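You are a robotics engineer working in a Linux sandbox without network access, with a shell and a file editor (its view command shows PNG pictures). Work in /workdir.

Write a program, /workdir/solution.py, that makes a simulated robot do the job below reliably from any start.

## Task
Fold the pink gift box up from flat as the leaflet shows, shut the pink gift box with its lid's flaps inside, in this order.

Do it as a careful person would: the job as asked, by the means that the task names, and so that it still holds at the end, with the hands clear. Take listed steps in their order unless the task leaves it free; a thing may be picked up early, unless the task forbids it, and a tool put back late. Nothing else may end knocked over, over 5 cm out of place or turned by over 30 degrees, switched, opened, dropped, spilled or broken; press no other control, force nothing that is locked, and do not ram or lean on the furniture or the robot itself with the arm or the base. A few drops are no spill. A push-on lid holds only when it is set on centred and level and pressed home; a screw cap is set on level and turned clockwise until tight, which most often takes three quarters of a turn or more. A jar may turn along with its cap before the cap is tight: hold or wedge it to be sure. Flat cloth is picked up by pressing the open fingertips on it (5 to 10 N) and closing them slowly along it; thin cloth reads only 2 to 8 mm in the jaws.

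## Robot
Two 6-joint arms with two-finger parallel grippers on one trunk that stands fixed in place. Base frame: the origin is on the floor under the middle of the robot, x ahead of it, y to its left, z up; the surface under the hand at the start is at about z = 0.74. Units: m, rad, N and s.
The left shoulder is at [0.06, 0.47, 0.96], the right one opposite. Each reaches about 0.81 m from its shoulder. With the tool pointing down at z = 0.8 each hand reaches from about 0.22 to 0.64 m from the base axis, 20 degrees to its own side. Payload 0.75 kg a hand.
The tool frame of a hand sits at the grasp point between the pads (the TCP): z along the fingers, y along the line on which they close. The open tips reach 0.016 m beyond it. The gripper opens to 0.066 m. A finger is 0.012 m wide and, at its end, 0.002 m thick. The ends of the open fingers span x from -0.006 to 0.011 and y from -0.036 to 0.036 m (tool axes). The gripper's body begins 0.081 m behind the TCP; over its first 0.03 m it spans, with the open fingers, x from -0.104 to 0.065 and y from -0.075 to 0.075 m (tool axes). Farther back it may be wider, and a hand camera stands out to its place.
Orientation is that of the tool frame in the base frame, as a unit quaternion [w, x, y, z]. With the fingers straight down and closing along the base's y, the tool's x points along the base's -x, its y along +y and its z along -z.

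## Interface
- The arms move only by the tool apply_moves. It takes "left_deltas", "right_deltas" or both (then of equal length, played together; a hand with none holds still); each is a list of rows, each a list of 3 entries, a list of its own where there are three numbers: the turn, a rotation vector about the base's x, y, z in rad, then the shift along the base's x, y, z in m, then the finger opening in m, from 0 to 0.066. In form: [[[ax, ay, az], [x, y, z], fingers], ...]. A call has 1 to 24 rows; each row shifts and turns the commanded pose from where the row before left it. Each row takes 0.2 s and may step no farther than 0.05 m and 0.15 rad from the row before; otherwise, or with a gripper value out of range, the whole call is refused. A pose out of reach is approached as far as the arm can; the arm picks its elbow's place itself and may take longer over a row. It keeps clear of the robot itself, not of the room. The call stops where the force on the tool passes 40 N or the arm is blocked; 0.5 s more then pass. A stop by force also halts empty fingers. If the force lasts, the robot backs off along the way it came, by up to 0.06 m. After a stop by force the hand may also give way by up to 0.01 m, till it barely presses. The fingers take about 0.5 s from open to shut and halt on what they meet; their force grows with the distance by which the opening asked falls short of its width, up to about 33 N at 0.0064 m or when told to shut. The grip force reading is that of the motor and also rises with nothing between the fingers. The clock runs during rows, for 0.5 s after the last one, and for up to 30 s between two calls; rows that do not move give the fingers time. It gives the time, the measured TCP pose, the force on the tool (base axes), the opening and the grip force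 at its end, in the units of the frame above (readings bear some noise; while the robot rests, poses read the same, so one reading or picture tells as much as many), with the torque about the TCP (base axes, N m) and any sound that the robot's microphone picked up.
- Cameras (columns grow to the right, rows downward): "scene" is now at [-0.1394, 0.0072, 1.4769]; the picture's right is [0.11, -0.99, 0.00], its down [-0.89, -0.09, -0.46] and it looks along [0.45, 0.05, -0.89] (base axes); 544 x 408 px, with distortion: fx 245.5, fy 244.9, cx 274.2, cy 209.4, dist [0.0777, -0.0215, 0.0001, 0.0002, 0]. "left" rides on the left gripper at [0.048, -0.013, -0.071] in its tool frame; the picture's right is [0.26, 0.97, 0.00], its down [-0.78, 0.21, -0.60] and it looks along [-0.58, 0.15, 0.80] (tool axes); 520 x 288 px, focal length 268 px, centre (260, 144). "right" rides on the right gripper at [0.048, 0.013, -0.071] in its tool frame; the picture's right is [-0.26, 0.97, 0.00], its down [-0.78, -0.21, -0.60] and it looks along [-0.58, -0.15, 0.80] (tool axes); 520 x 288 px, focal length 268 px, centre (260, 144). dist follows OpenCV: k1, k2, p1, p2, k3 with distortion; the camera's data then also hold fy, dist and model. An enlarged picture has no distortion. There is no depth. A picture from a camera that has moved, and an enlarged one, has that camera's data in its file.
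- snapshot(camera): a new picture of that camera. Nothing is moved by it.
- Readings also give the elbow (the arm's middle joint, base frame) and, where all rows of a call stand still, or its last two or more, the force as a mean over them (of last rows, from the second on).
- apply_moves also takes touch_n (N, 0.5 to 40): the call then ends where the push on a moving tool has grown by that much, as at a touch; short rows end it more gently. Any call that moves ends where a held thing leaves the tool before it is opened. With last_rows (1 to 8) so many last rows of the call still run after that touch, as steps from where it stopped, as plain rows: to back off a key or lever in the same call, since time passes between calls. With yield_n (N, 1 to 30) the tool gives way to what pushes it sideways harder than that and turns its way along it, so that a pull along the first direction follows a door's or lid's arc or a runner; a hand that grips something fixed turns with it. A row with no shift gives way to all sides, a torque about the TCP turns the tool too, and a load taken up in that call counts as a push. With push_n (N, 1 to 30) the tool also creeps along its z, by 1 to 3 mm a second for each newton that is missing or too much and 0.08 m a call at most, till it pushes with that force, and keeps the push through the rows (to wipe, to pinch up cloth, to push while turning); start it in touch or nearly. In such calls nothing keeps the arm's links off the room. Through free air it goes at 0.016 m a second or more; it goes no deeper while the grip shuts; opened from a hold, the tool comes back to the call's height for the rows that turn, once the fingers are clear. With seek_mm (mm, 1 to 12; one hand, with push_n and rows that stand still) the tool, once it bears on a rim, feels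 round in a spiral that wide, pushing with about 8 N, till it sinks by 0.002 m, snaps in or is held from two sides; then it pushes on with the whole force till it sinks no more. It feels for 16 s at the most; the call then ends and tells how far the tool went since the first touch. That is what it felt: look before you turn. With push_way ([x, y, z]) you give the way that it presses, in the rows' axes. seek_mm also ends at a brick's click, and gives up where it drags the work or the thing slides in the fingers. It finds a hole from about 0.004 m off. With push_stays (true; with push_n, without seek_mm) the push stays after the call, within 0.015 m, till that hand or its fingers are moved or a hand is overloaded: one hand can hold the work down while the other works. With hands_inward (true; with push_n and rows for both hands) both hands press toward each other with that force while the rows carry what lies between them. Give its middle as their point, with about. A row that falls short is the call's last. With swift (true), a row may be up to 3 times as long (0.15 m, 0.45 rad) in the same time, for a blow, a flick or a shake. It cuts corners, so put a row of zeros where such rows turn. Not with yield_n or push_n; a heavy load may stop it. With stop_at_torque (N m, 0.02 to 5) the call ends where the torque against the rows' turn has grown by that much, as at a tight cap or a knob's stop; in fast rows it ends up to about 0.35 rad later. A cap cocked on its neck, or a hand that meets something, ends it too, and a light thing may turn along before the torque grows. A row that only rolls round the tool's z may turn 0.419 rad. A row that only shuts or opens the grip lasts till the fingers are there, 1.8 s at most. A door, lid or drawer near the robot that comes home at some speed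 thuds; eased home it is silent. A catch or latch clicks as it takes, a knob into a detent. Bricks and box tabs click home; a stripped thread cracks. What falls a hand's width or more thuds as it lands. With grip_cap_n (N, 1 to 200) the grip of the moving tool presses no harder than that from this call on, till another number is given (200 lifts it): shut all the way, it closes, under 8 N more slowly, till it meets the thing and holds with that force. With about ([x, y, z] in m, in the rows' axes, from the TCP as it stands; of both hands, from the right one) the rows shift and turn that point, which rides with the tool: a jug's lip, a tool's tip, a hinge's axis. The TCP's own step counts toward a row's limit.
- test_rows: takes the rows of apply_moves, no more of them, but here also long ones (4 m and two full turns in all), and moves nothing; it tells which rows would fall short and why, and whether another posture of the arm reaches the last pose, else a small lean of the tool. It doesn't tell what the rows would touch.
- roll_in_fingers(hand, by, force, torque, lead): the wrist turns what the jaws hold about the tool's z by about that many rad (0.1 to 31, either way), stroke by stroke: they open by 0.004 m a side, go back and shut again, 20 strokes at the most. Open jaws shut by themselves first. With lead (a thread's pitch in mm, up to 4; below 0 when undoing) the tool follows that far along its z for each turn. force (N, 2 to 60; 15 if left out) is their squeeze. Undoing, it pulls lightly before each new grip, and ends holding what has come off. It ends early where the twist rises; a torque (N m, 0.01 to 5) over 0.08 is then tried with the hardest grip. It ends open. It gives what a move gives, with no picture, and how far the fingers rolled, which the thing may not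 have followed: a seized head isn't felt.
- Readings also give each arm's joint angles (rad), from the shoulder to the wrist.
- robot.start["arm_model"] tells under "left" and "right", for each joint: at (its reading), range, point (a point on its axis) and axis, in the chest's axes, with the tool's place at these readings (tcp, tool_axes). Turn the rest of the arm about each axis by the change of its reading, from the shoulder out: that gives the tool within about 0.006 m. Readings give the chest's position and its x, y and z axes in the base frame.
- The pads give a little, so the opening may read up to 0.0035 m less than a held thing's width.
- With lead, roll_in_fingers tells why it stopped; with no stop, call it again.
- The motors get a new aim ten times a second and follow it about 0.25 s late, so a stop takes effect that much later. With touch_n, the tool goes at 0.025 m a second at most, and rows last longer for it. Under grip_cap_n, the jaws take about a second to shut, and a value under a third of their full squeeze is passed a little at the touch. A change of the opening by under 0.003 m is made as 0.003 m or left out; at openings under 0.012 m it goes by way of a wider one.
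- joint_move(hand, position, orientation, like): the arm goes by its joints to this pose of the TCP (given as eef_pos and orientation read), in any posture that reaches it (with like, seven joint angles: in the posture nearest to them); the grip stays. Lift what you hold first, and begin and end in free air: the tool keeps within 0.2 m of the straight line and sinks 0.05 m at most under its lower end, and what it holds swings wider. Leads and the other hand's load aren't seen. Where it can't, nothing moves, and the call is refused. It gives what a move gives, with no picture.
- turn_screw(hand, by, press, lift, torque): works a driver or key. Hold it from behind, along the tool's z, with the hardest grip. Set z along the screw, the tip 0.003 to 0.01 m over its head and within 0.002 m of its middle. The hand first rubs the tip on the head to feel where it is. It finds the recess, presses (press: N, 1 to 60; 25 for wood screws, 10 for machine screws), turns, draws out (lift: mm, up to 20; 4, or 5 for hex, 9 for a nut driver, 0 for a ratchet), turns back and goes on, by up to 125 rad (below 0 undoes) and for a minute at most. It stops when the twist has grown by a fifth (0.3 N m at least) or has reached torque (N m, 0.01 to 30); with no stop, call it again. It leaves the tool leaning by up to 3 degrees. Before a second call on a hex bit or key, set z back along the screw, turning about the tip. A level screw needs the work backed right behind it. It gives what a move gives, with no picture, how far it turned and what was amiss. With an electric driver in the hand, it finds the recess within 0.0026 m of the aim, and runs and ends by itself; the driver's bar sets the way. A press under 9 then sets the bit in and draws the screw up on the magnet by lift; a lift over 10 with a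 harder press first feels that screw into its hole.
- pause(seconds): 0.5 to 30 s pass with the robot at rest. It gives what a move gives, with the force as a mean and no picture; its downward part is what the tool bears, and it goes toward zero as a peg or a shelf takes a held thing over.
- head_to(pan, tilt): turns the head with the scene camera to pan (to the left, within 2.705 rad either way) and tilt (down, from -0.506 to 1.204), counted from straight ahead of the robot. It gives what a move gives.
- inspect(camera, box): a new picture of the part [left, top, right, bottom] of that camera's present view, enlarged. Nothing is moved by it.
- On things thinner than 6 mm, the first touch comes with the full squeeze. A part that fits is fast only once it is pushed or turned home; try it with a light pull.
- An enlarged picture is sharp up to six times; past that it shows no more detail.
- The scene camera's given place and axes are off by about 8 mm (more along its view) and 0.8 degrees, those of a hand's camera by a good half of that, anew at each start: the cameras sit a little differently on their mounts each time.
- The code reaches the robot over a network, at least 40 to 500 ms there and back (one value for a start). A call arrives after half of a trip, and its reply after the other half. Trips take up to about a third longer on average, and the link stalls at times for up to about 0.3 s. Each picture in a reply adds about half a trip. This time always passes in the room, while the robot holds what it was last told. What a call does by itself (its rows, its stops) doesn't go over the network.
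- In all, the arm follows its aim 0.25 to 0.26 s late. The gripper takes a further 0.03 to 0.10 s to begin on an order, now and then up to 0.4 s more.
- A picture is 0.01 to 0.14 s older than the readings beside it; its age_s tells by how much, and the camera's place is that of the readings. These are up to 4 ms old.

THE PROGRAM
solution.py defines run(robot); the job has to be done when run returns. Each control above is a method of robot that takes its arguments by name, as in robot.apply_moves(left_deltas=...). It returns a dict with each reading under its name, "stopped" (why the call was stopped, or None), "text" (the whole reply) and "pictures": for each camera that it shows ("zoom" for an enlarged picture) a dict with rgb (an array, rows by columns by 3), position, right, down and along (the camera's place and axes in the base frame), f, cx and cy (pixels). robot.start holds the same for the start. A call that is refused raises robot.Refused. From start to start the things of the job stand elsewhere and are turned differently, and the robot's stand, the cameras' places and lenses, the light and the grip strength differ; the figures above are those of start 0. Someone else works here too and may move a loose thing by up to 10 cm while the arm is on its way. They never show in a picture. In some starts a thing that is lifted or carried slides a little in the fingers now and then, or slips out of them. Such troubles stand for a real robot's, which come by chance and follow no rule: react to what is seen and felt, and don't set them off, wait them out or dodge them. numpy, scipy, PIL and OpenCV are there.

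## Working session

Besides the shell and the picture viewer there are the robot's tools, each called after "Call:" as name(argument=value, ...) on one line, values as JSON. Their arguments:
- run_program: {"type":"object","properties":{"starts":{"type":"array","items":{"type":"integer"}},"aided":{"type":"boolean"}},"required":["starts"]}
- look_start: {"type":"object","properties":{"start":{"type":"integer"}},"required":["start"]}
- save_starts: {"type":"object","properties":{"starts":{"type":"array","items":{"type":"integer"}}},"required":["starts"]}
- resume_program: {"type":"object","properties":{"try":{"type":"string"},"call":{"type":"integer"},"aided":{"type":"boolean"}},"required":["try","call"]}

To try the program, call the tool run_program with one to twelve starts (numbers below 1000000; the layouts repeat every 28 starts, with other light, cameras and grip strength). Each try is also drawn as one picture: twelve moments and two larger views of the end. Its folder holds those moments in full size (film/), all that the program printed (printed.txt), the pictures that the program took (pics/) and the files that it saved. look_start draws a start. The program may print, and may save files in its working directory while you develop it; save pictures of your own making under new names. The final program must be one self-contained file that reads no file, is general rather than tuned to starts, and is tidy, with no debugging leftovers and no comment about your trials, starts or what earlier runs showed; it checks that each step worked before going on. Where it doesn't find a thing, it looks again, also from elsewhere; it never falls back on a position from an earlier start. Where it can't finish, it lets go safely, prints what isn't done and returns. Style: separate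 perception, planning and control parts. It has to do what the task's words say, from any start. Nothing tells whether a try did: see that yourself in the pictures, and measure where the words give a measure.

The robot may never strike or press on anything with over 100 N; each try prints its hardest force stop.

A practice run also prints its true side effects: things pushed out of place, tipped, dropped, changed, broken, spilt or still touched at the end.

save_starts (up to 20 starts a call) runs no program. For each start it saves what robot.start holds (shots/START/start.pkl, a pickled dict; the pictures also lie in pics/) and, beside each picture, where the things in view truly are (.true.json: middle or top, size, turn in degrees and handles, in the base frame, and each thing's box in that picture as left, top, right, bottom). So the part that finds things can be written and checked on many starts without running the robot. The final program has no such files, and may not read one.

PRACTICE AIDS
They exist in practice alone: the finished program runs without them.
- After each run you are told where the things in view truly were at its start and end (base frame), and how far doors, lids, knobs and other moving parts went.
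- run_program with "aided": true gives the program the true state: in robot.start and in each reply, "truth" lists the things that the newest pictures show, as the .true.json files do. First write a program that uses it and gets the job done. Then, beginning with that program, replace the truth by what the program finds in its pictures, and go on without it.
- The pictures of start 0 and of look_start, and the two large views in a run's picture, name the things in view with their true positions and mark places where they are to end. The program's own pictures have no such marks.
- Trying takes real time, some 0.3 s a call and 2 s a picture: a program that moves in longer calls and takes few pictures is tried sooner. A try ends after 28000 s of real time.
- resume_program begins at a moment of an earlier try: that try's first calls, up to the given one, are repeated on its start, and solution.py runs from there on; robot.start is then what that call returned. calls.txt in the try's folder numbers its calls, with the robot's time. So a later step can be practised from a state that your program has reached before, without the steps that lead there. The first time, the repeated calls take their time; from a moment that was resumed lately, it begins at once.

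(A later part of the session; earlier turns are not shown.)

```bash
cd /workdir && ls dev && cat dev/lib2.py
```

```text
akin.py
b
build.py
e1.py
e10.py
e11.py
e12.py
e13.py
e14.py
e15.py
e16.py
e17.py
e18.py
e19.py
e2.py
e20.py
e21.py
e22.py
e23.py
e24.py
e25.py
e26.py
e3.py
e4.py
e5.py
e6.py
e7.py
e8.py
e9.py
geo0.py
kin.py
lib0.py
lib1.py
lib2.py
mock.py
o
plot.py
prim.py
rect.py
sheet.py
t1.py
t2.py
t3.py
t4.py
t5.py
t6.py
t7.py
t8.py
t9.py
import numpy as np, pickle, cv2, time
from scipy.spatial.transform import Rotation as Rot
np.set_printoptions(precision=1,suppress=True,linewidth=200)
HANDS=('left','right')
SIGN={'left':np.array([-1,1,1,-1,1,-1.]),'right':np.ones(6)}
SH={'left':np.array([0.06,0.47,0.96]),'right':np.array([0.06,-0.47,0.96])}
LO=np.array([-3.05,-1.81,0.26,-3.0,-1.8,-3.0]); HI=np.array([3.05,1.21,3.1,3.0,2.17,3.0])
PLAY=np.array([0.003,0.015,0.007,0,0,0]); KP=np.array([60,300,230,60,100,20.])
def Ry(a): c,s=np.cos(a),np.sin(a); return np.array([[c,0,s],[0,1,0],[-s,0,c]])
def Rz(a): c,s=np.cos(a),np.sin(a); return np.array([[c,-s,0],[s,c,0],[0,0,1]])
def quatR(q): return Rot.from_quat([q[1],q[2],q[3],q[0]]).as_matrix()
def rv(R): return Rot.from_matrix(R).as_rotvec()
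def Rv(v): return Rot.from_rotvec(np.asarray(v,float)).as_matrix()
def unit(v): v=np.asarray(v,float); return v/np.linalg.norm(v)
def frame(z,y):
    z=unit(z); y=np.asarray(y,float); y=unit(y-z*(y@z)); return np.c_[np.cross(y,z),y,z]
def wrap(a): return (a+np.pi)%(2*np.pi)-np.pi
rad=np.radians
UP=np.array([0,0,1.])
DOWN=frame([0,0,-1],[0,1,0])
def fk(h,q,jac=False):
    R0=Rz(q[0]); R1=R0@Ry(q[1]); E=SH[h]+R1@[0.05955,0,0.3]; R2=R1@Ry(q[2]); W=E+R2@[0,0,0.3]
    R3=R2@Rz(q[3]); R4=R3@Ry(q[4]); R=R4@Rz(q[5]); p=W+R[:,2]*0.1998
    if not jac: return p,R
    ax=[R0[:,2],R0[:,1],R0[:,1],R2[:,2],R3[:,1],R[:,2]]; pt=[SH[h],SH[h],E,W,W,W]
    return p,R,np.array([np.r_[np.cross(a,p-o),a] for a,o in zip(ax,pt)]).T
def ik(h,p,R,near):
    W=p-0.1998*R[:,2]-SH[h]; q0=np.arctan2(W[1],W[0]); r=np.hypot(W[0],W[1]); d=np.linalg.norm(W)
    L=np.hypot(0.05955,0.3); b=np.arctan2(0.05955,0.3)
    e=np.arccos(np.clip((d*d-L*L-0.09)/(2*L*0.3),-1,1)); q1=np.arctan2(r,W[2])-np.arctan2(0.3*np.sin(e),L+0.3*np.cos(e))-b; q2=e+b
    M=(Rz(q0)@Ry(q1+q2)).T@R
    q4=np.arccos(np.clip(M[2,2],-1,1)); q3=np.arctan2(M[1,2],M[0,2]); q5=np.arctan2(M[2,1],-M[2,0])
    c=[near+wrap(np.array(x)-near) for x in ([q0,q1,q2,q3,q4,q5],[q0,q1,q2,q3+np.pi,-q4,q5+np.pi])]
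    return min(c,key=lambda q:np.abs(q-near).sum())
def ok(q): return bool(np.all(q>LO) and np.all(q<HI))
class Arm:
    firm=False
    def __init__(s,h,r):
        s.h=h; s.read(r); s.qc=s.q.copy(); s.s=np.zeros(6); s.b=np.zeros(6); s.w=0.066; s.qd=s.q.copy(); s.push=np.zeros(3); s.load=np.zeros(6)
    def read(s,r):
        s.p=np.array(r[s.h+'_eef_pos']); s.R=quatR(r[s.h+'_orientation']); s.F=np.array(r[s.h+'_wrist_force']); s.width=r[s.h+'_gripper_width']
        s.q=ik(s.h,s.p,s.R,np.array(r[s.h+'_joint angles'])[[0,1,3,4,5,6]]*SIGN[s.h])
    def reset(s):
        s.qc=s.q.copy(); s.qd=s.q.copy(); s.s=np.zeros(6); s.load=np.zeros(6); s.push=np.zeros(3)
    def learn(s):
        s.b=s.q-s.qc+PLAY*s.s+s.load
    def row(s,qd,w):
        load=fk(s.h,qd,True)[2][:3].T@s.push/KP
        gap=qd+load-(s.qc-PLAY*s.s+s.b)
        s.s=np.where(np.abs(gap)>0.0012,np.sign(gap),s.s)
        if s.firm: s.s=np.zeros(6)
        s.load=load; qc=qd+load-s.b+PLAY*s.s
        (p0,R0),(p1,R1)=fk(s.h,s.qc),fk(s.h,qc)
        s.qc=qc; s.qd=qd; s.w=w
        return rv(R1@R0.T),p1-p0,w
    def tip(s,side): return s.p+0.016*s.R[:,2]+side*s.width/2*s.R[:,1]
class Ctl:
    def __init__(s,robot,state=None):
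        s.robot=robot; s.r=robot.start; s.log=[]; s.n=0; s.out=open('out.txt','w')
        s.arm={h:Arm(h,s.r) for h in HANDS}; s.mem={}
        if state:
            s.n=state['n']; s.mem=state.get('mem',{})
            for h in HANDS: s.arm[h].__dict__.update({k:(np.array(v) if isinstance(v,list) else v) for k,v in state['cmd'][h].items()})
    def say(s,*a): print(s.n,*a,file=s.out,flush=True)
    def call(s,name,**k):
        r=getattr(s.robot,name)(**k); s.n+=1
        if 'left_eef_pos' in r:
            s.r=r
            for a in s.arm.values(): a.read(r)
        s.last=r
        s.log.append(dict(n=s.n,name=name,args=k,r={a:b for a,b in r.items() if a!='pictures'},cmd=None)); s.note()
        for l in r['text'].split('\n'):
            if any(w in l for w in ('reach','sound','heard','click','stopp','short','block','thud')): s.say('!!',l.replace('out of reach, approached as far as the arm can','').replace('(the readings are from after the stop); the commanded pose is now the measured one','')[:150])
        return r
    def note(s):
        s.log[-1]['cmd']={h:{k:(getattr(a,k).tolist() if k!='w' else a.w) for k in ('qc','s','b','w','qd','push','load')} for h,a in s.arm.items()}; s.log[-1]['mem']=dict(s.mem)
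    def save(s): pickle.dump(s.log,open('log.pkl','wb'))
    def show(s,h,tag='',side=0):
        a=s.arm[h]; p,R=fk(h,a.qd)
        s.say(tag,h[0],'tip',s.local(a.tip(side)),'err',(a.p-p)*1000,'rot',np.degrees(rv(a.R@R.T)),'F',a.F,'w %.1f'%(a.width*1000),s.r.get('stopped') or '')
    def P(s,x,y,z):
        B=s.mem['box']; return np.array([B[0],B[1],0.74])+Rz(B[2])@np.array([x,y,z])/1000
    def V(s,*v): return Rz(s.mem['box'][2])@np.array(v,float)
    def local(s,p):
        B=s.mem['box']; return Rz(B[2]).T@(p-[B[0],B[1],0.74])*1000
    def go(s,step=0.035,turn=0.11,wait=0,free=(),joint=False,may_stop=False,lag=0,**kw):
        paths={h:kw.pop(h) for h in HANDS if h in kw}
        paths={h:(p if isinstance(p,list) else [p]) for h,p in paths.items()}
        cur={h:(s.arm[h].qd,s.arm[h].w) for h in paths}; qs={h:[] for h in paths}
        for i in range(max(len(p) for p in paths.values())):
            seg={}
            for h,p in paths.items():
                w=p[min(i,len(p)-1)]; w=list(w)+[None]*(3-len(w)); p0,R0=fk(h,cur[h][0])
                seg[h]=(p0,R0,p0 if w[0] is None else np.array(w[0],float),R0 if w[1] is None else w[1],cur[h][1] if w[2] is None else w[2])
            if joint:
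                goal={}
                for h,(p0,R0,p1,R1,w) in seg.items():
                    c=[wrap(ik(h,p1,R1,np.array([0,0.4,1.6,a,b,0]))) for a,b in ((0,1),(0,-1),(2,1),(-2,1),(2,-1),(-2,-1))]
                    c=[q for q in c if ok(q)]
                    if not c: raise ValueError(f'{h} unreachable {p1*1000} {wrap(ik(h,p1,R1,cur[h][0]))}')
                    goal[h]=min(c,key=lambda q:np.abs(q-cur[h][0]).sum()+3*(q[4]<0)+abs(q[3]))
                n=1
                for h in paths:
                    T=[fk(h,cur[h][0]+(goal[h]-cur[h][0])*k/20) for k in range(21)]
                    n=max(n,int(np.ceil(20*max(max(np.linalg.norm(a[0]-b[0])/step,np.linalg.norm(rv(a[1]@b[1].T))/turn) for a,b in zip(T,T[1:])))),int(np.abs(goal[h]-cur[h][0]).max()/0.2))
                for h in paths:
                    qs[h]+=[(cur[h][0]+(goal[h]-cur[h][0])*k/n,seg[h][4]) for k in range(1,n+1)]; cur[h]=qs[h][-1]
                continue
            n=max(1,*[int(np.ceil(max(np.linalg.norm(g[2]-g[0])/step,np.linalg.norm(rv(g[3]@g[1].T))/turn)-1e-6)) for g in seg.values()])
            for h,(p0,R0,p1,R1,w) in seg.items():
                d=rv(R1@R0.T)
                for k in range(1,n+1):
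                    q=ik(h,p0+(p1-p0)*k/n,Rv(d*k/n)@R0,cur[h][0])
                    if not ok(q): raise ValueError(f'{h} limit {q} at {p1*1000}')
                    cur[h]=(q,w); qs[h].append(cur[h])
        if lag:
            for h in paths: w=[s.arm[h].w]*lag+[x[1] for x in qs[h]]; q=[x[0] for x in qs[h]]; qs[h]=list(zip(q+[q[-1]]*lag,w))
        k0=0; N=len(next(iter(qs.values()))); again=6
        while k0 is not None:
            rows={h:[] for h in paths}; idx=[]
            for k in range(k0,N):
                rr={h:s.arm[h].row(*qs[h][k]) for h in paths}
                m=int(np.ceil(max(1e-6,*[max(np.linalg.norm(r[0])/0.145,np.linalg.norm(r[1])/0.048) for r in rr.values()]))); idx+=[k]*m
                for h,r in rr.items(): rows[h]+=[[(r[0]/m).tolist(),(r[1]/m).tolist(),float(r[2])]]*m
            for h in paths: rows[h]+=[[[0,0,0],[0,0,0],float(s.arm[h].w)]]*wait
            idx+=[N-1]*wait; k0=None
            for a in range(0,len(idx),24):
                r=s.call('apply_moves',**{h+'_deltas':v[a:a+24] for h,v in rows.items()},**kw)
                if r['stopped']:
                    for h in paths: s.arm[h].reset()
                    s.note()
                    if 'left the tool' in r['stopped'] and again:
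                        import re; again-=1; k0=idx[min(len(idx)-1,a+int(re.search(r'stopped in row (\d+)',r['text']).group(1))-1)]; break
                    if 'touch_n' not in kw and not may_stop: raise ValueError('stopped')
                    return r
                if 'out of reach' in r['text'] and 'short by 0.0 m' not in r['text']: raise ValueError('reach')
        for h in (paths if free is True else free): s.arm[h].learn()
        s.note()
        return r
    def snap(s,cam): return s.call('snapshot',camera=cam)['pictures'][cam]
    def truth(s): return {x['name'].replace('pink gift box','').strip():x for x in (s.last.get('truth') or [])}
    def zoom(s,P,half=0.15,tag=''):
        p=s.scene
        d=np.array(P)-p['position']; z=d@p['along']
        u,v=p['cx']+p['f']*(d@p['right'])/z, p['cy']+p['f']*(d@p['down'])/z; k=p['f']*half/z
        r=s.call('inspect',camera='scene',box=[int(u-k),int(v-k*.75),int(u+k),int(v+k*.75)])
        s.keep(r['pictures']['zoom'],'z'+tag); s.angles(tag)
    def keep(s,p,tag):
        s.log[-1]['pic']=p; s.log[-1]['tag']=tag; cv2.imwrite(f'v{s.n:03d}_{tag}.png',p['rgb'][...,::-1])
    def hand(s,h,tag=''):
        p=s.snap(h); s.keep(p,h[0]); s.angles(tag)
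    def angles(s,tag=''):
        t=s.truth(); ab=lambda n:''.join(w[0] for w in n.split()).upper() if ' ' in n else n
        s.say(tag,'box',*((t['']['centre'],t['']['yaw'],t[''].get('tilt')) if '' in t else ()),' '.join(f"{ab(n)}={x['now']:.0f}" for n,x in sorted(t.items()) if 'now' in x and abs(x['now'])>0.6))
    def locate(s):
        t=s.truth(); c=np.array(t['']['centre']); a=[]
        for n,off in (('left side',np.pi),('right side',0),('back wall',np.pi/2),('front wall',-np.pi/2)):
            if n in t: d=np.array(t[n]['pivot'])-c; a.append(np.exp(1j*(np.arctan2(d[1],d[0])-off)))
        s.mem['box']=[float(c[0]),float(c[1]),float(np.angle(sum(a)))]; s.note()
def lean(az,tilt,roll=0):
    """tool leaning by tilt toward heading az (deg); roll 0: jaws level, camera underneath"""
    return Rz(rad(az))@Ry(-rad(tilt))@DOWN@Rz(rad(roll))
def tipto(tip,R,w=0.066,side=0):
    return (np.asarray(tip,float)-0.016*R[:,2]-side*w/2*R[:,1],R,w)
def run(robot):
    c=Ctl(robot,STATE)
    try:
        if STATE is None: c.call('head_to',pan=0,tilt=0.9)
        c.scene=c.snap('scene')
        if STATE is None: c.locate()
        main(c)
    except Exception:
        import traceback; c.say(traceback.format_exc().strip().split('\n')[-1]); c.scene=c.snap('scene'); c.zoom(c.P(0,0,0),0.25)
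    finally: c.save()
```

```bash
cd /workdir && cat dev/prim.py && cat dev/e26.py
```

```text
def slack(h,poses):
    q=None; m=9
    for p,R,*_ in poses:
        if q is None: q=min((wrap(ik(h,p,R,np.array([0,0.4,1.6,a,b,0]))) for a,b in ((0,1),(0,-1),(2,1),(-2,1))),key=lambda q:3*(q[4]<0)+abs(q[3]))
        q=ik(h,p,R,q); m=min(m,(1.17-q[1])*2,q[2]-0.5,abs(q[4])-0.25,2.0-abs(q[4]),2.8-abs(q[3]),2.8-abs(q[5]))
    return m
def pick(h,cands,fn,enough=0.15):
    return max(cands,key=lambda x:min(enough,slack(h,fn(x))))
def hold(c,h,p,R,F=15):
    a=c.arm[h]
    if isinstance(R,tuple):
        az,t=R; x=pick(h,sorted([(u,v) for u in range(-30,31,10) for v in range(15,46,5)],key=lambda x:abs(x[0])/2+abs(x[1]-t)),lambda x:[tipto(p+UP*z,lean(az+x[0],x[1]),0) for z in (0.07,0)],0.1); R=lean(az+x[0],x[1])
    c.go(**{h:tipto(p+UP*0.07,R,0)},joint=True,free=True,wait=1); c.go(**{h:tipto(p+UP*0.02,R,0)},free=True)
    c.go(**{h:tipto(p+UP*0.003,R,0)},step=0.006); a.push=-F*UP; c.go(**{h:(None,)})
def leave(c,h,dz=0.07):
    a=c.arm[h]; a.push=0*UP; c.go(**{h:[(a.p+UP*0.02,),(a.p+UP*dz,)]},free=True)
def relocate(c):
    c.scene=c.snap('scene')
    if type(c.robot).__name__!='M': c.locate()
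def drag(c,goal):
    P=c.P; pts={'left':(-40,170),'right':(-40,-50)}; R={'left':lean(-70,20),'right':lean(70,25)}
    T=lambda z:{h:tipto(P(*pts[h],z),R[h],0) for h in HANDS}
    c.go(**T(60),joint=True,free=True,wait=1); c.go(**T(22),free=True); c.go(**T(6),step=0.006)
    for h in HANDS: c.arm[h].push=-9*UP
    c.go(**T(6)); off={h:c.arm[h].p-T(6)[h][0] for h in HANDS}; c.mem['box']=list(goal); extra={h:0*UP for h in HANDS}
    for k in range(3):
        c.go(**{h:(T(6)[h][0]+off[h]+extra[h],) for h in HANDS},step=0.012)
        e={h:(T(6)[h][0]+off[h]-c.arm[h].p)*[1,1,0] for h in HANDS}; c.say('drag',*[e[h]*1000 for h in HANDS])
        if max(np.linalg.norm(v) for v in e.values())<0.004: break
        for h in HANDS: extra[h]=extra[h]+e[h]
    for h in HANDS: c.arm[h].push=0*UP
    c.go(**{h:(c.arm[h].p,) for h in HANDS}); c.go(**{h:(c.arm[h].p+UP*0.08,) for h in HANDS},free=True); relocate(c)

OTHER={'left':'right','right':'left'}
def azim(v): return np.degrees(np.arctan2(v[1],v[0]))
class Flap:
    """hinge point H, outward way, length L (mm); the tool leans by lam along the crease toward `toward`"""
    def __init__(s,H,out,L,toward,lam):
        s.H,s.out,s.L,s.lam,s.az=H,out,L,lam,azim(toward); s.axis=np.cross(out,UP); s.sd=np.sign(lean(s.az,0)[:,1]@out)
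    def R(s,b,a=90): return Rv(s.axis*rad(b))@lean(s.az,np.interp(a,(30,90),s.lam))
    def fit(s,c,h,fn):
        want=s.lam
        def f(x): s.lam=x; return fn()
        s.lam=x=pick(h,sorted([(u,v) for u in range(0,51,5) for v in range(0,51,5) if abs(u-v)<=25],key=lambda x:abs(x[0]-want[0])+abs(x[1]-want[1])),f,0.1); c.say(h,'lean',x,'%.2f'%slack(h,f(x)))
    def at(s,u,z): return s.H+(s.out*u+UP*z)/1000
    def push(s,a,b,deep=12,bite=0,w=0.066,dz=0):
        """outer finger's inner face on the flap at angle a, tool tilted by b"""
        A,B=rad(a),rad(min(b,a-90) if a-90>b else b)
        if a-90<b: u,z=s.L*np.cos(A)+deep*np.sin(B)+(1.5-bite)*np.cos(B),s.L*np.sin(A)-deep*np.cos(B)+(1.5-bite)*np.sin(B)
        else: u,z=(s.L-deep)*np.cos(A)+(1.5-bite)*np.sin(A),(s.L-deep)*np.sin(A)-(1.5-bite)*np.cos(A)
        return tipto(s.at(u,z+dz),s.R(b,a),w,s.sd)
    def grip(s,a,r,w=0.0,shift=0):
        return tipto(s.at(r*np.cos(rad(a)),r*np.sin(rad(a)))+shift,s.R(a-90),w)
def up(p,dz): return (p[0]+UP*dz,)+tuple(p[1:])
def come(c,h,pose,dz=0.06):
    c.go(**{h:up(pose,dz)},joint=True,free=True,wait=1); c.go(**{h:up(pose,0.012)},free=True); c.go(**{h:pose},step=0.012)

def carry(c,h,goal,lift=0.003):
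    """move the box, which hand h grips, to the pose goal"""
    B=c.mem['box']; p,R=fk(h,c.arm[h].qd); T=Rz(goal[2]-B[2]); q=np.r_[goal[:2],0]+T@(p-np.r_[B[:2],0])
    c.go(**{h:[(p+UP*lift,),(q+UP*lift,T@R),(q,)]},step=0.02,turn=0.08,free=True,wait=1); c.mem['box']=list(goal); c.note()
def take(c,h,f,L):
    c.go(**{h:[f.push(a,b,d,bt) for a,b,d,bt in ((70,min(0,f.b/2),10,3),(80,min(0,f.b/4),10,3),(90,0,10,3),(105,0,10,3),(120,0,10,3))]},step=0.01); c.hand(h,'120')
    c.go(**{h:[f.push(95,0,12,0),f.push(90,0,L-18,-2)]},step=0.012); c.hand(h,'90')
    c.go(**{h:[f.push(90,0,L-18,0,w) for w in (0.05,0.035,0.02,0.008)]+[f.grip(90,18)]},wait=3); c.show(h,'grip')
def overbend(c,h,f,T,top=135):
    c.go(**{h:[f.grip(a,18,shift=UP*0.002) for a in np.linspace(90,top,4)[1:]]},wait=T*5); c.hand(h,'over'); c.go(**{h:[f.grip(a,18,shift=UP*0.002) for a in ((top+85)/2,85)]})
def letgo(c,h,w=0.035,dz=0.06):
    p,R=fk(h,c.arm[h].qd); c.go(**{h:(p,R,w)},wait=2); c.go(**{h:(p+UP*dz,)},free=True)
def pair(c,Ym,X,L,dY=50,gam=56,T=3,goal=None,top=135,tl=33):
    P,V=c.P,c.V; g,p='right','left'
    hold(c,p,P(15,Ym+dY,3),(azim(V(0,-1,0)),33),13)
    near=Flap(P(-X,Ym-dY,1.5),V(-1,0,0),L,V(0,1,0),(15,20)); near.b=-18
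    arc=lambda y:near.grip(90,18,shift=V(2*X*(1-np.cos(rad(y))),0,2*X*np.sin(rad(y)))/1000)
    near.fit(c,g,lambda:[near.push(a,b) for a,b in ((0,-18),(40,-18),(55,-15),(70,-10),(90,0),(120,0))]+[arc(gam),near.grip(top,18)])
    come(c,g,near.push(0,-18,13,-10))
    c.go(right=[near.push(0,-18,13,3)]+[near.push(a,-18,13-a/20,3) for a in (10,20,30,40,50,60)],step=0.007); c.hand(g,'60')
    take(c,g,near,L)
    leave(c,p); hold(c,p,P(X+L*0.55,Ym+dY*0.8,3),(azim(V(0,-1,0)),30),12)
    c.go(right=[arc(y) for y in np.linspace(0,gam,7)[1:]],step=0.02,may_stop=True); c.show(g,'T'); c.zoom(P(0,Ym,50),0.3,'T'); c.call('pause',seconds=T)
    a=c.arm[p]; a.push=0*UP; c.go(left=[(a.p+UP*0.02+V(0.005,0,0),),(a.p+UP*0.08+V(0.01,0.03,0),)],free=True)
    c.go(right=[arc(y) for y in np.linspace(gam,0,7)[1:]],step=0.02)
    overbend(c,g,near,T,top); letgo(c,g); relocate(c); c.angles('near done')
    hold(c,g,P(-15,Ym-dY,3),(azim(V(0,1,0)),tl),13)
    far=Flap(P(X,Ym+dY,1.5),V(1,0,0),L,V(0,-1,0),(25,25)); far.b=0; a0=25; z0=lambda a:L*np.sin(rad(a))+1.5
    far.fit(c,p,lambda:[up(far.push(a0,0,8,-10),0.04),far.push(a0,0,8,-10),far.push(90,0),far.push(120,0),far.grip(top,18)])
    come(c,p,far.push(a0,0,z0(a0)-9,-10))
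    c.go(left=[far.push(a,0,min(10,z0(a0)-9),4) for a in (a0,34,43,52,60)],step=0.007); c.hand(p,'60')
    take(c,p,far,L); leave(c,g); overbend(c,p,far,T,top)
    if goal: carry(c,p,goal)
    letgo(c,p); relocate(c); c.angles('far done')
def ear(c,h,sx,top=155,r=34,z=22,T=2,goal=None,tilt=9):
    P,V=c.P,c.V; sy=-1 if h=='right' else 1; sg=[1]
    def pose(al,w=0.0,dz=0,o=0):
        d=V(-sx*np.sin(rad(al)),sy*np.cos(rad(al)),0); n=V(sx*np.cos(rad(al)),sy*np.sin(rad(al)),0)
        T=Rv(V(0,sx,0)*rad(tilt*np.sin(rad(al))**0.7))
        return tipto(P(sx*91.5,sy*73.2,dz)+T@(UP*z+d*r+n*o)/1000,T@frame(-UP,n*sg[0]),w)
    def f(x): sg[0]=x; return [pose(0,dz=50,o=7)]+[pose(al) for al in np.linspace(0,top,6)]
    x=max((1,-1),key=lambda x:min(0.1,slack(h,f(x)))+0.01*(f(x)[3][1][:,0]@V(0,-sy,0))); c.say('ear',x,'%.2f'%slack(h,f(x))); f(x)
    p=pose(0,0.05,o=7); q=wrap(min((ik(h,p[0],p[1],np.array([0,.4,1.6,0,1,0])),),key=lambda q:0))
    come(c,h,p,0.045); c.go(**{h:[pose(0,0.025,o=4),pose(0)]},wait=3); c.hand(h,'grip')
    c.go(**{h:[pose(al,dz=4) for al in np.linspace(0,top,9)]},turn=0.13,wait=T*5,may_stop=True); c.show(h); c.hand(h,'over')
    c.go(**{h:[pose(al,dz=2) for al in (130,105,85)]},turn=0.14)
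    if goal: leave(c,OTHER[h]); carry(c,h,goal)
    letgo(c,h,0.03,0.05); c.hand(h,'off')
def wallgrip(c,h,X,Y,L,lam=20,r=18):
    P,V=c.P,c.V; f=Flap(P(X,Y,1.5),V(np.sign(X),0,0),L,V(0,1 if h=='right' else -1,0),(lam,lam))
    o=f.out*0.006; f.fit(c,h,lambda:[up(f.grip(90,r,shift=o),0.05),f.grip(90,r)])
    come(c,h,f.grip(90,r,0.05,o),0.045); c.go(**{h:[f.grip(90,r,0.025,o/2),f.grip(90,r)]},wait=3); c.show(h,'wall')
def front(c,X0=-10,lift=0.065):
    P,V=c.P,c.V; h='right'; g='left'
    f=Flap(P(X0,-76.6,1.5),V(0,-1,0),91,V(1,0,0),(0,0)); p0,R0=fk(g,c.arm[g].qd)
    inner=lambda y,z,b,w=0.0:tipto(f.at(-y,z-1.5),f.R(b),w,-f.sd)
    tilt=lambda k:(p0+UP*lift*k+V(0.183-np.sqrt(0.183**2-(lift*k)**2),0,0),)
    come(c,h,inner(-110,15,-52),0.05); c.go(left=[tilt(0.5),tilt(1)],step=0.02); c.hand(h,'lifted')
    c.go(right=inner(-73,15,-52),step=0.015); c.go(right=[inner(-71,30,-52),inner(-66,42,-50)],left=[tilt(0.6),tilt(0)],step=0.012); c.hand(h,'down')
    c.go(right=[inner(-74*np.cos(rad(a)),74*np.sin(rad(a)),b) for a,b in ((45,-50),(60,-45),(75,-40),(90,-35))],step=0.015); c.hand(h,'90')
    def over(ph,b,w=None,rho=30):
        y,z=3+rho*np.sin(rad(ph))+1.5*-np.cos(rad(ph)),45+rho*np.cos(rad(ph))+1.5*np.sin(rad(ph))
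        return inner(y,z,b,(y+1.5)/np.cos(rad(b))/1000 if w is None else w)
    c.go(right=[over(25,-30,0.02),over(50,-25,0.045),over(70,-25,0.055),over(90,-25,0.055)],step=0.012); c.hand(h,'flat'); c.zoom(P(0,-50,20),0.17)
    c.go(right=[over(105,-25),over(120,-20),over(135,-13)],step=0.007); c.hand(h,'135'); c.show(h)
    c.go(right=[over(150,-6),over(165,0),over(180,0,rho=26)],step=0.007,wait=2); c.hand(h,'180'); c.show(h)
    c.go(right=(None,None,0),wait=4); c.hand(h,'shut'); c.show(h)

def lidframe(c,bw,psi):
    H=c.P(0,76.6+43*np.cos(rad(bw)),1.5+43*np.sin(rad(bw))); es=c.V(0,np.cos(rad(psi)),np.sin(rad(psi))); ed=c.V(0,-np.sin(rad(psi)),np.cos(rad(psi)))
    return lambda X,s,d:H+(c.V(X,0,0)+es*s+ed*d)/1000
def curlgeo(f,a0,deep):
    pt=lambda a,r:np.array([r*np.cos(rad(a))+1.5*np.sin(rad(a)),r*np.sin(rad(a))-1.5*np.cos(rad(a))-1.5])
    E=pt(a0,f.L); u=E[0]-np.sqrt(66**2+deep**2-E[1]**2)
    deep0=deep
    def bw(a):
        deep=np.interp(a,(a0,100),(deep0,deep0-3))
        D=pt(a,f.L)-[u,0]; n=np.linalg.norm(D); b=np.degrees(np.arctan2(D[1],D[0])-np.arcsin(min(1,deep/n)))
        if a<=90+b: return b,np.sqrt(n*n-deep*deep)
        D=pt(a,f.L-deep)-[u,0]; return np.degrees(np.arctan2(D[1],D[0])),np.linalg.norm(D)
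    def pose(a,w=None,du=0,dz=0):
        b,ww=bw(a); return tipto(f.at(u+du,1.5+dz),f.R(b,a),(ww if w is None else w)/1000,-f.sd)
    return bw,pose
def curl(c,h,f,a0,a1,deep,F=15,T=1,near=False,fit=True):
    a=c.arm[h]; bw,pose=curlgeo(f,a0,deep); As=np.linspace(a0,a1,int((a1-a0)/10)+1)
    if fit: f.fit(c,h,lambda:[pose(a0,du=10,dz=40)]+[pose(x) for x in As])
    if near: c.go(**{h:pose(a0,du=10,dz=10)},step=0.02,free=True)
    else: come(c,h,pose(a0,du=10,dz=6),0.05)
    c.go(**{h:[pose(a0,du=-3,dz=4),pose(a0,du=-3)]},step=0.006); a.push=-F*UP; c.go(**{h:pose(a0,du=-3)},wait=1); c.go(**{h:pose(a0,62.5,-3)},wait=1); c.hand(h,'pin')
    way=[pose(x,min(62.5,bw(x)[1]-3),-3) for x in As]; k=len(way)//2
    c.go(**{h:way[:k]},lag=1,turn=0.07); c.hand(h,'%d'%As[k-1]); c.go(**{h:way[k:]},wait=5*T,lag=1,turn=0.07); c.hand(h,'%d'%a1); c.show(h,side=-f.sd)
    rest=0.65*(a1-25); a.push=-4*UP; c.go(**{h:[pose(x,du=-3,dz=1) for x in np.linspace(a1,max(a0,rest-10),8)]},lag=2,turn=0.14); a.push=0*UP
    c.go(**{h:pose(max(a0,rest-10),66,3,8)},step=0.01,lag=2); c.hand(h,'rest'); return rest

def wallhold(c,X=10):
    hold(c,'right',c.P(X,-58,42),lean(azim(c.V(0,1,0)),50,180),13)
def rollsign(az,t,way): return max((90,-90),key=lambda r:-lean(az,t,r)[:,0]@way)

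def rise2(c,h,f,a0,F=4):
    b=-18 if a0==0 else -5; a=c.arm[h]; o=c.arm[OTHER[h]]; z0=f.L*np.sin(rad(a0))+1.5; deep=16 if a0==0 else z0-6; g=90+b*0.8
    come(c,h,f.push(a0,b,deep,-10)); c.go(**{h:f.push(a0,b,deep,1)},step=0.006); a.push=-f.out*F; o.push=o.push+f.out*F*0.6
    c.go(**{h:[f.push(x,b,deep-x/20 if a0==0 else deep,2) for x in np.linspace(a0,70,8)],OTHER[h]:(None,)},step=0.007); c.hand(h,'70'); c.show(h,side=f.sd)
    a.push=-f.out*F/2; c.go(**{h:[f.push(g,g-90,17,0,w) for w in (0.066,0.05,0.035,0.02,0.008)]+[f.grip(g,18)]},wait=3); a.push=0*UP; o.push=o.push*[0,0,1]
    c.go(**{h:f.grip(90,18),OTHER[h]:(None,)}); c.hand(h,'grip'); c.show(h)
def bend(c,h,f,top,T=1):
    c.go(**{h:[f.grip(a,18,shift=UP*0.002) for a in np.linspace(90,top,4)[1:]]},wait=T*5); c.hand(h,'over'); rest=0.55*top
    c.go(**{h:[f.grip(a,18,shift=UP*0.001) for a in np.linspace(top,rest,4)[1:]]}); return rest

def now(c,n,d): return d if type(c.robot).__name__=='M' else c.truth().get(n,{'now':d})['now']
def frontcarry(c,h,goal):
    f=Flap(c.P(0,-73.2,1.5),c.V(0,-1,0),43,c.V(1,0,0),(0,0)); come(c,h,f.grip(90,22,0.045),0.05); c.go(**{h:f.grip(90,22)},wait=3); carry(c,h,goal); letgo(c,h,0.04); relocate(c)
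def backoff(c,d=0.07):
    a=c.arm['left']; a.push=0*UP; c.go(left=(a.p+c.V(0,d,0),),free=True)
def shove(c,bw,t,w,r=30,off=0,X=0):
    az=azim(c.V(0,-1,0)); R=lean(az,t,rollsign(az,t,c.V(1,0,0))); o=1.5+off
    return tipto(c.P(X,76.6+r*np.cos(rad(bw))+o*np.sin(rad(bw)),1.5+r*np.sin(rad(bw))-o*np.cos(rad(bw))),R,w,-np.sign(R[2,1]))

def flatten(c,h,f,u=-42,deep=9,F=22,T=2):
    a=c.arm[h]; pt=lambda a,r:np.array([r*np.cos(rad(a))+1.5*np.sin(rad(a)),r*np.sin(rad(a))-1.5*np.cos(rad(a))-1.5])
    def bw(a):
        D=pt(a,f.L)-[u,0]; n=np.linalg.norm(D); b=np.degrees(np.arctan2(D[1],D[0])-np.arcsin(min(1,deep/n)))
        if a<=90+b: return b,np.sqrt(n*n-deep*deep)
        D=pt(a,f.L-deep)-[u,0]; return np.degrees(np.arctan2(D[1],D[0])),np.linalg.norm(D)
    def pose(a,w=None,du=0,dz=0):
        b,ww=bw(a); return tipto(f.at(u+du,1.5+dz),f.R(b,90),(max(0,ww-2) if w is None else w)/1000,-f.sd)
    As=np.linspace(75,178,12); f.fit(c,h,lambda:[pose(x) for x in As])
    c.go(**{h:pose(72,66,6,10)},step=0.02,free=True,wait=1); c.go(**{h:[pose(72,66,0,4),pose(72,66)]},step=0.006)
    a.push=-F*UP; a.firm=True; c.go(**{h:pose(72,66)},wait=1); c.hand(h,'pin'); c.show(h,side=-f.sd)
    for k in (0,4,8): c.go(**{h:[pose(x) for x in As[k:k+4]]},lag=1,turn=0.07,wait=5*T*(k==8)); c.hand(h,'%d'%As[k+3]); c.show(h,side=-f.sd)
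    a.push=-12*UP; c.go(**{h:[pose(x,dz=1) for x in np.linspace(178,88,8)]},lag=2,turn=0.14); a.push=0*UP; a.firm=False
    c.go(**{h:pose(88,60,3,8)},step=0.01,lag=2); c.hand(h,'rest')
def tilt(c,h,top=94,X=-25,T=4):
    f=Flap(c.P(X,-73.2,1.5),c.V(0,-1,0),43,c.V(1,0,0),(0,0)); p,R,_=f.grip(90,16); O=c.P(0,76.6,1.5); a=c.arm[h]
    def pose(g): T=Rv(c.V(-1,0,0)*rad(g)); return O+T@(p-O)+UP*0.004*g/90,T@R,0
    come(c,h,f.grip(90,16,0.045),0.055); c.go(**{h:pose(0)},wait=3)
    c.go(**{h:[pose(g) for g in np.linspace(0,top,10)]},step=0.025,wait=5*T); c.zoom(c.P(0,60,50),0.22,'top'); c.show(h)
    c.go(**{h:[pose(g) for g in np.linspace(top,0,10)]},step=0.03); letgo(c,h,0.04,0.12); relocate(c); c.angles('tilted')
def shut(c):
    P,V=c.P,c.V; p='left'; g='right'; a=c.arm[p]; b=c.arm[g]; Z=lambda t:c.zoom(P(0,0,50),0.18,t); W=0.066
    wallhold(c,0); relocate(c); s=shove(c,42,70,W,36); sh=lambda y,z:(s[0]+V(0,y,z),s[1],W)
    c.go(left=tipto(P(0,260,240),lean(-90,20)),joint=True); c.go(left=sh(0.19,0.10),joint=True,free=True,wait=1); c.go(left=[sh(0.17,0.01),sh(0.15,0.004)],free=True,wait=1)
    c.go(left=[sh(0.12,0.004),sh(0.085,0.04),sh(0.04,0.05),sh(0.03,0.004)],step=0.02); Z('up'); c.go(left=s,step=0.01); Z('at'); c.show(p)
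    a.push=V(0,-2,0); c.go(left=[shove(c,x,t,W,r) for x,r,t in ((52,36,71),(63,35,73),(75,34,73))],step=0.006); Z('75')
    a.push=V(0,-5,0); b.push=b.push+V(0,3,0)
    c.go(left=[shove(c,x,70,W,33) for x in (85,92)],right=(None,),step=0.006); Z('90'); c.show(p)
    for t in (50,40,33): c.go(left=shove(c,92,t,W,33),turn=0.05,wait=1); Z('t%d'%t); c.show(p)
def tuck(c):
    P,V=c.P,c.V; p='left'; g='right'; a=c.arm[p]; b=c.arm[g]; Z=lambda t:c.zoom(P(0,0,50),0.18,t); W=0.066
    a.push=0*UP; b.push=b.push*[0,0,1]; c.go(left=(None,),right=(None,)); b.push=0*UP; c.go(right=[(b.p+V(0,-0.005,0.008),),(b.p+V(0,-0.06,0.015),)],free=True); Z('left'); 
    az=azim(V(0,1,0)); R=lean(az,27,rollsign(az,27,V(1,0,0))); T=lambda y,z:tipto(P(0,y,z),R,0)
    c.go(right=T(-125,60),joint=True,free=True,wait=1); c.go(left=shove(c,90,28,W,33),right=T(-100,54),step=0.01); Z('160')
    b.push=V(0,3,0); a.push=V(0,-2,0); c.go(right=[T(-80,53),T(-60,51)],left=(None,),step=0.007); Z('flap'); c.show(g)
    c.go(right=T(-60,42),left=shove(c,90,19,W,33),step=0.003); Z('in'); c.show(g)
    b.push=0*UP; a.push=-3*UP; c.go(right=[T(-67,52),T(-90,70),T(-90,95)],left=(None,),step=0.008); Z('out')
    c.go(right=[T(-45,95),T(-45,70)]); c.go(right=T(-45,42),step=0.005,wait=3); Z('home'); c.show(g)
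    a.push=0*UP; c.go(left=[(a.p+V(0,0.015,0.015),),(a.p+V(0,0.06,0.08),)],free=True); c.go(right=[T(-45,60),T(-100,150)],step=0.02); Z('free'); c.call('pause',seconds=10); Z('end')
def main(c):
    P,V=c.P,c.V; c.locate(); p='left'; g='right'; W=lambda Y:Flap(P(87,Y,1.5),V(1,0,0),35,V(0,-1,0),(20,20))
    far=W(219); leave(c,g); c.go(right=tipto(P(-60,-20,130),lean(90,20)),joint=True); far.lam=(25,15)
    c.go(left=[far.grip(a,18,shift=UP*0.002) for a in (105,120,135)],wait=3); c.go(left=[far.grip(a,18,shift=UP*0.002) for a in (110,88)]); c.go(left=far.grip(88,20,0.05),wait=2); relocate(c); c.angles('bent')
    flatten(c,p,W(208)); relocate(c); assert now(c,'right lid wing',90)>88; far=W(208)
    c.go(left=[far.grip(92,18,0.04),far.grip(92,18)],wait=3); carry(c,p,(0.352,-0.09,0)); letgo(c,p); relocate(c)
    hold(c,g,P(15,180,3),(azim(V(0,1,0)),35),13)
    f=Flap(P(-58,262.7,1.5),V(0,1,0),35,V(1,0,0),(0,0)); rise2(c,p,f,0); leave(c,g); c.go(right=tipto(P(-20,-150,170),lean(90,20)),joint=True); bend(c,p,f,120); letgo(c,p,0.05); relocate(c)
    c.go(left=tipto(P(0,360,170),lean(-90,10)),joint=True); frontcarry(c,g,(0.375,0.078,0)); c.go(right=tipto(P(-20,-260,150),lean(90,20)),joint=True)
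    tilt(c,p); shut(c)
    assert now(c,'lid',60)>55
    tuck(c)
```

Call:
resume_program(try="runs/044_start0", call=311, aided=true)

```text
start 0: the program ran to its end; ended at 654 s after 111 calls; force stops 0; side effects: none; picture: runs/053_start0/film.png
truly, at the start (base frame, m): pink gift box middle [0.471, 0.002, 0.741], turned -1.0 degrees; pink gift box left front ear middle [0.356, -0.096, 0.741], turned to -0.0 degrees (shut 90.0, open 0.0); pink gift box inner wall middle [0.468, -0.146, 0.741], turned to 0.0 degrees (shut 90.0, open 0.0); pink gift box wall top middle [0.468, -0.122, 0.741], turned to -0.0 degrees (shut 90.0, open 0.0); pink gift box left back ear middle [0.36, 0.102, 0.741], turned to 0.0 degrees (shut 90.0, open 0.0); pink gift box front wall middle [0.469, -0.097, 0.741], turned to -0.0 degrees (shut 90.0, open 0.0); pink gift box left lid wing middle [0.372, 0.198, 0.741], turned to 0.0 degrees (shut 90.0, open 0.0); pink gift box left side middle [0.358, 0.004, 0.741], turned to 0.0 degrees (shut 90.0, open 0.0); pink gift box back wall middle [0.473, 0.1, 0.741], turned to -0.0 degrees (shut 90.0, open 0.0); pink gift box lid middle [0.475, 0.193, 0.741], turned to 0.0 degrees (shut 90.0, open 0.0); pink gift box right front ear middle [0.582, -0.101, 0.741], turned to -0.0 degrees (shut 90.0, open 0.0); pink gift box lid flap middle [0.477, 0.281, 0.741], turned to 0.0 degrees (shut 90.0, open 0.0); pink gift box right side middle [0.584, -0.001, 0.741], turned to 0.0 degrees (shut 90.0, open 0.0); pink gift box right back ear middle [0.586, 0.097, 0.741], turned to 0.0 degrees (shut 90.0, open 0.0); pink gift box right lid wing middle [0.579, 0.193, 0.741], turned to 0.0 degrees (shut 90.0, open 0.0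); leaflet middle [0.743, -0.09, 0.873], turned -89.0 degrees
truly, at the end (base frame, m): pink gift box middle [0.396, 0.025, 0.741], turned 7.0 degrees; pink gift box lid middle [0.385, 0.11, 0.844], turned to 54.0 degrees (shut 90.0, open 0.0); pink gift box lid flap middle [0.388, 0.088, 0.93], turned to -0.8 degrees (shut 90.0, open 0.0); pink gift box wall top middle [0.405, -0.048, 0.785], turned to 90.1 degrees (shut 90.0, open 0.0); pink gift box right lid wing middle [0.472, 0.104, 0.843], turned to 93.9 degrees (shut 90.0, open 0.0); pink gift box back wall middle [0.384, 0.115, 0.758], turned to 50.8 degrees (shut 90.0, open 0.0); pink gift box left lid wing middle [0.302, 0.083, 0.843], turned to 95.6 degrees (shut 90.0, open 0.0); pink gift box inner wall middle [0.404, -0.044, 0.763], turned to 88.9 degrees (shut 90.0, open 0.0); pink gift box front wall middle [0.405, -0.051, 0.763], turned to 89.3 degrees (shut 90.0, open 0.0); pink gift box right back ear middle [0.453, 0.108, 0.763], turned to 86.2 degrees (shut 90.0, open 0.0); pink gift box left back ear middle [0.319, 0.091, 0.763], turned to 86.2 degrees (shut 90.0, open 0.0); pink gift box left side middle [0.304, 0.014, 0.763], turned to 89.4 degrees (shut 90.0, open 0.0); pink gift box right side middle [0.487, 0.036, 0.763], turned to 89.4 degrees (shut 90.0, open 0.0); leaflet middle [0.743, -0.09, 0.873], turned -89.0 degrees; blue vent cap middle [0.495, 0.56, 0.748], turned -90.0 degrees; refill bottle middle [0.585, 0.56, 0.767], turned -90.0 degrees
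truly, parts that move: pink gift box left front ear turns from 90 (shut) to 0 (open) degrees: -0 at the start, -0.6 to 154.9 on the way, 89.5 at the end; pink gift box inner wall turns from 90 (shut) to 0 (open) degrees: 0 at the start, 0 to 117.6 on the way, 88.9 at the end; pink gift box wall top turns from 90 (shut) to 0 (open) degrees: -0 at the start, -0.3 to 97.5 on the way, 90.1 at the end; pink gift box left back ear turns from 90 (shut) to 0 (open) degrees: 0 at the start, -0.6 to 140.5 on the way, 86.2 at the end; pink gift box front wall turns from 90 (shut) to 0 (open) degrees: -0 at the start, -2.2 to 90.7 on the way, 89.3 at the end; pink gift box left lid wing turns from 90 (shut) to 0 (open) degrees: 0 at the start, 0 to 172 on the way, 95.6 at the end; pink gift box left side turns from 90 (shut) to 0 (open) degrees: 0 at the start, 0 to 134.7 on the way, 89.4 at the end; pink gift box back wall turns from 90 (shut) to 0 (open) degrees: -0 at the start, -2.6 to 91.5 on the way, 50.8 at the end
```

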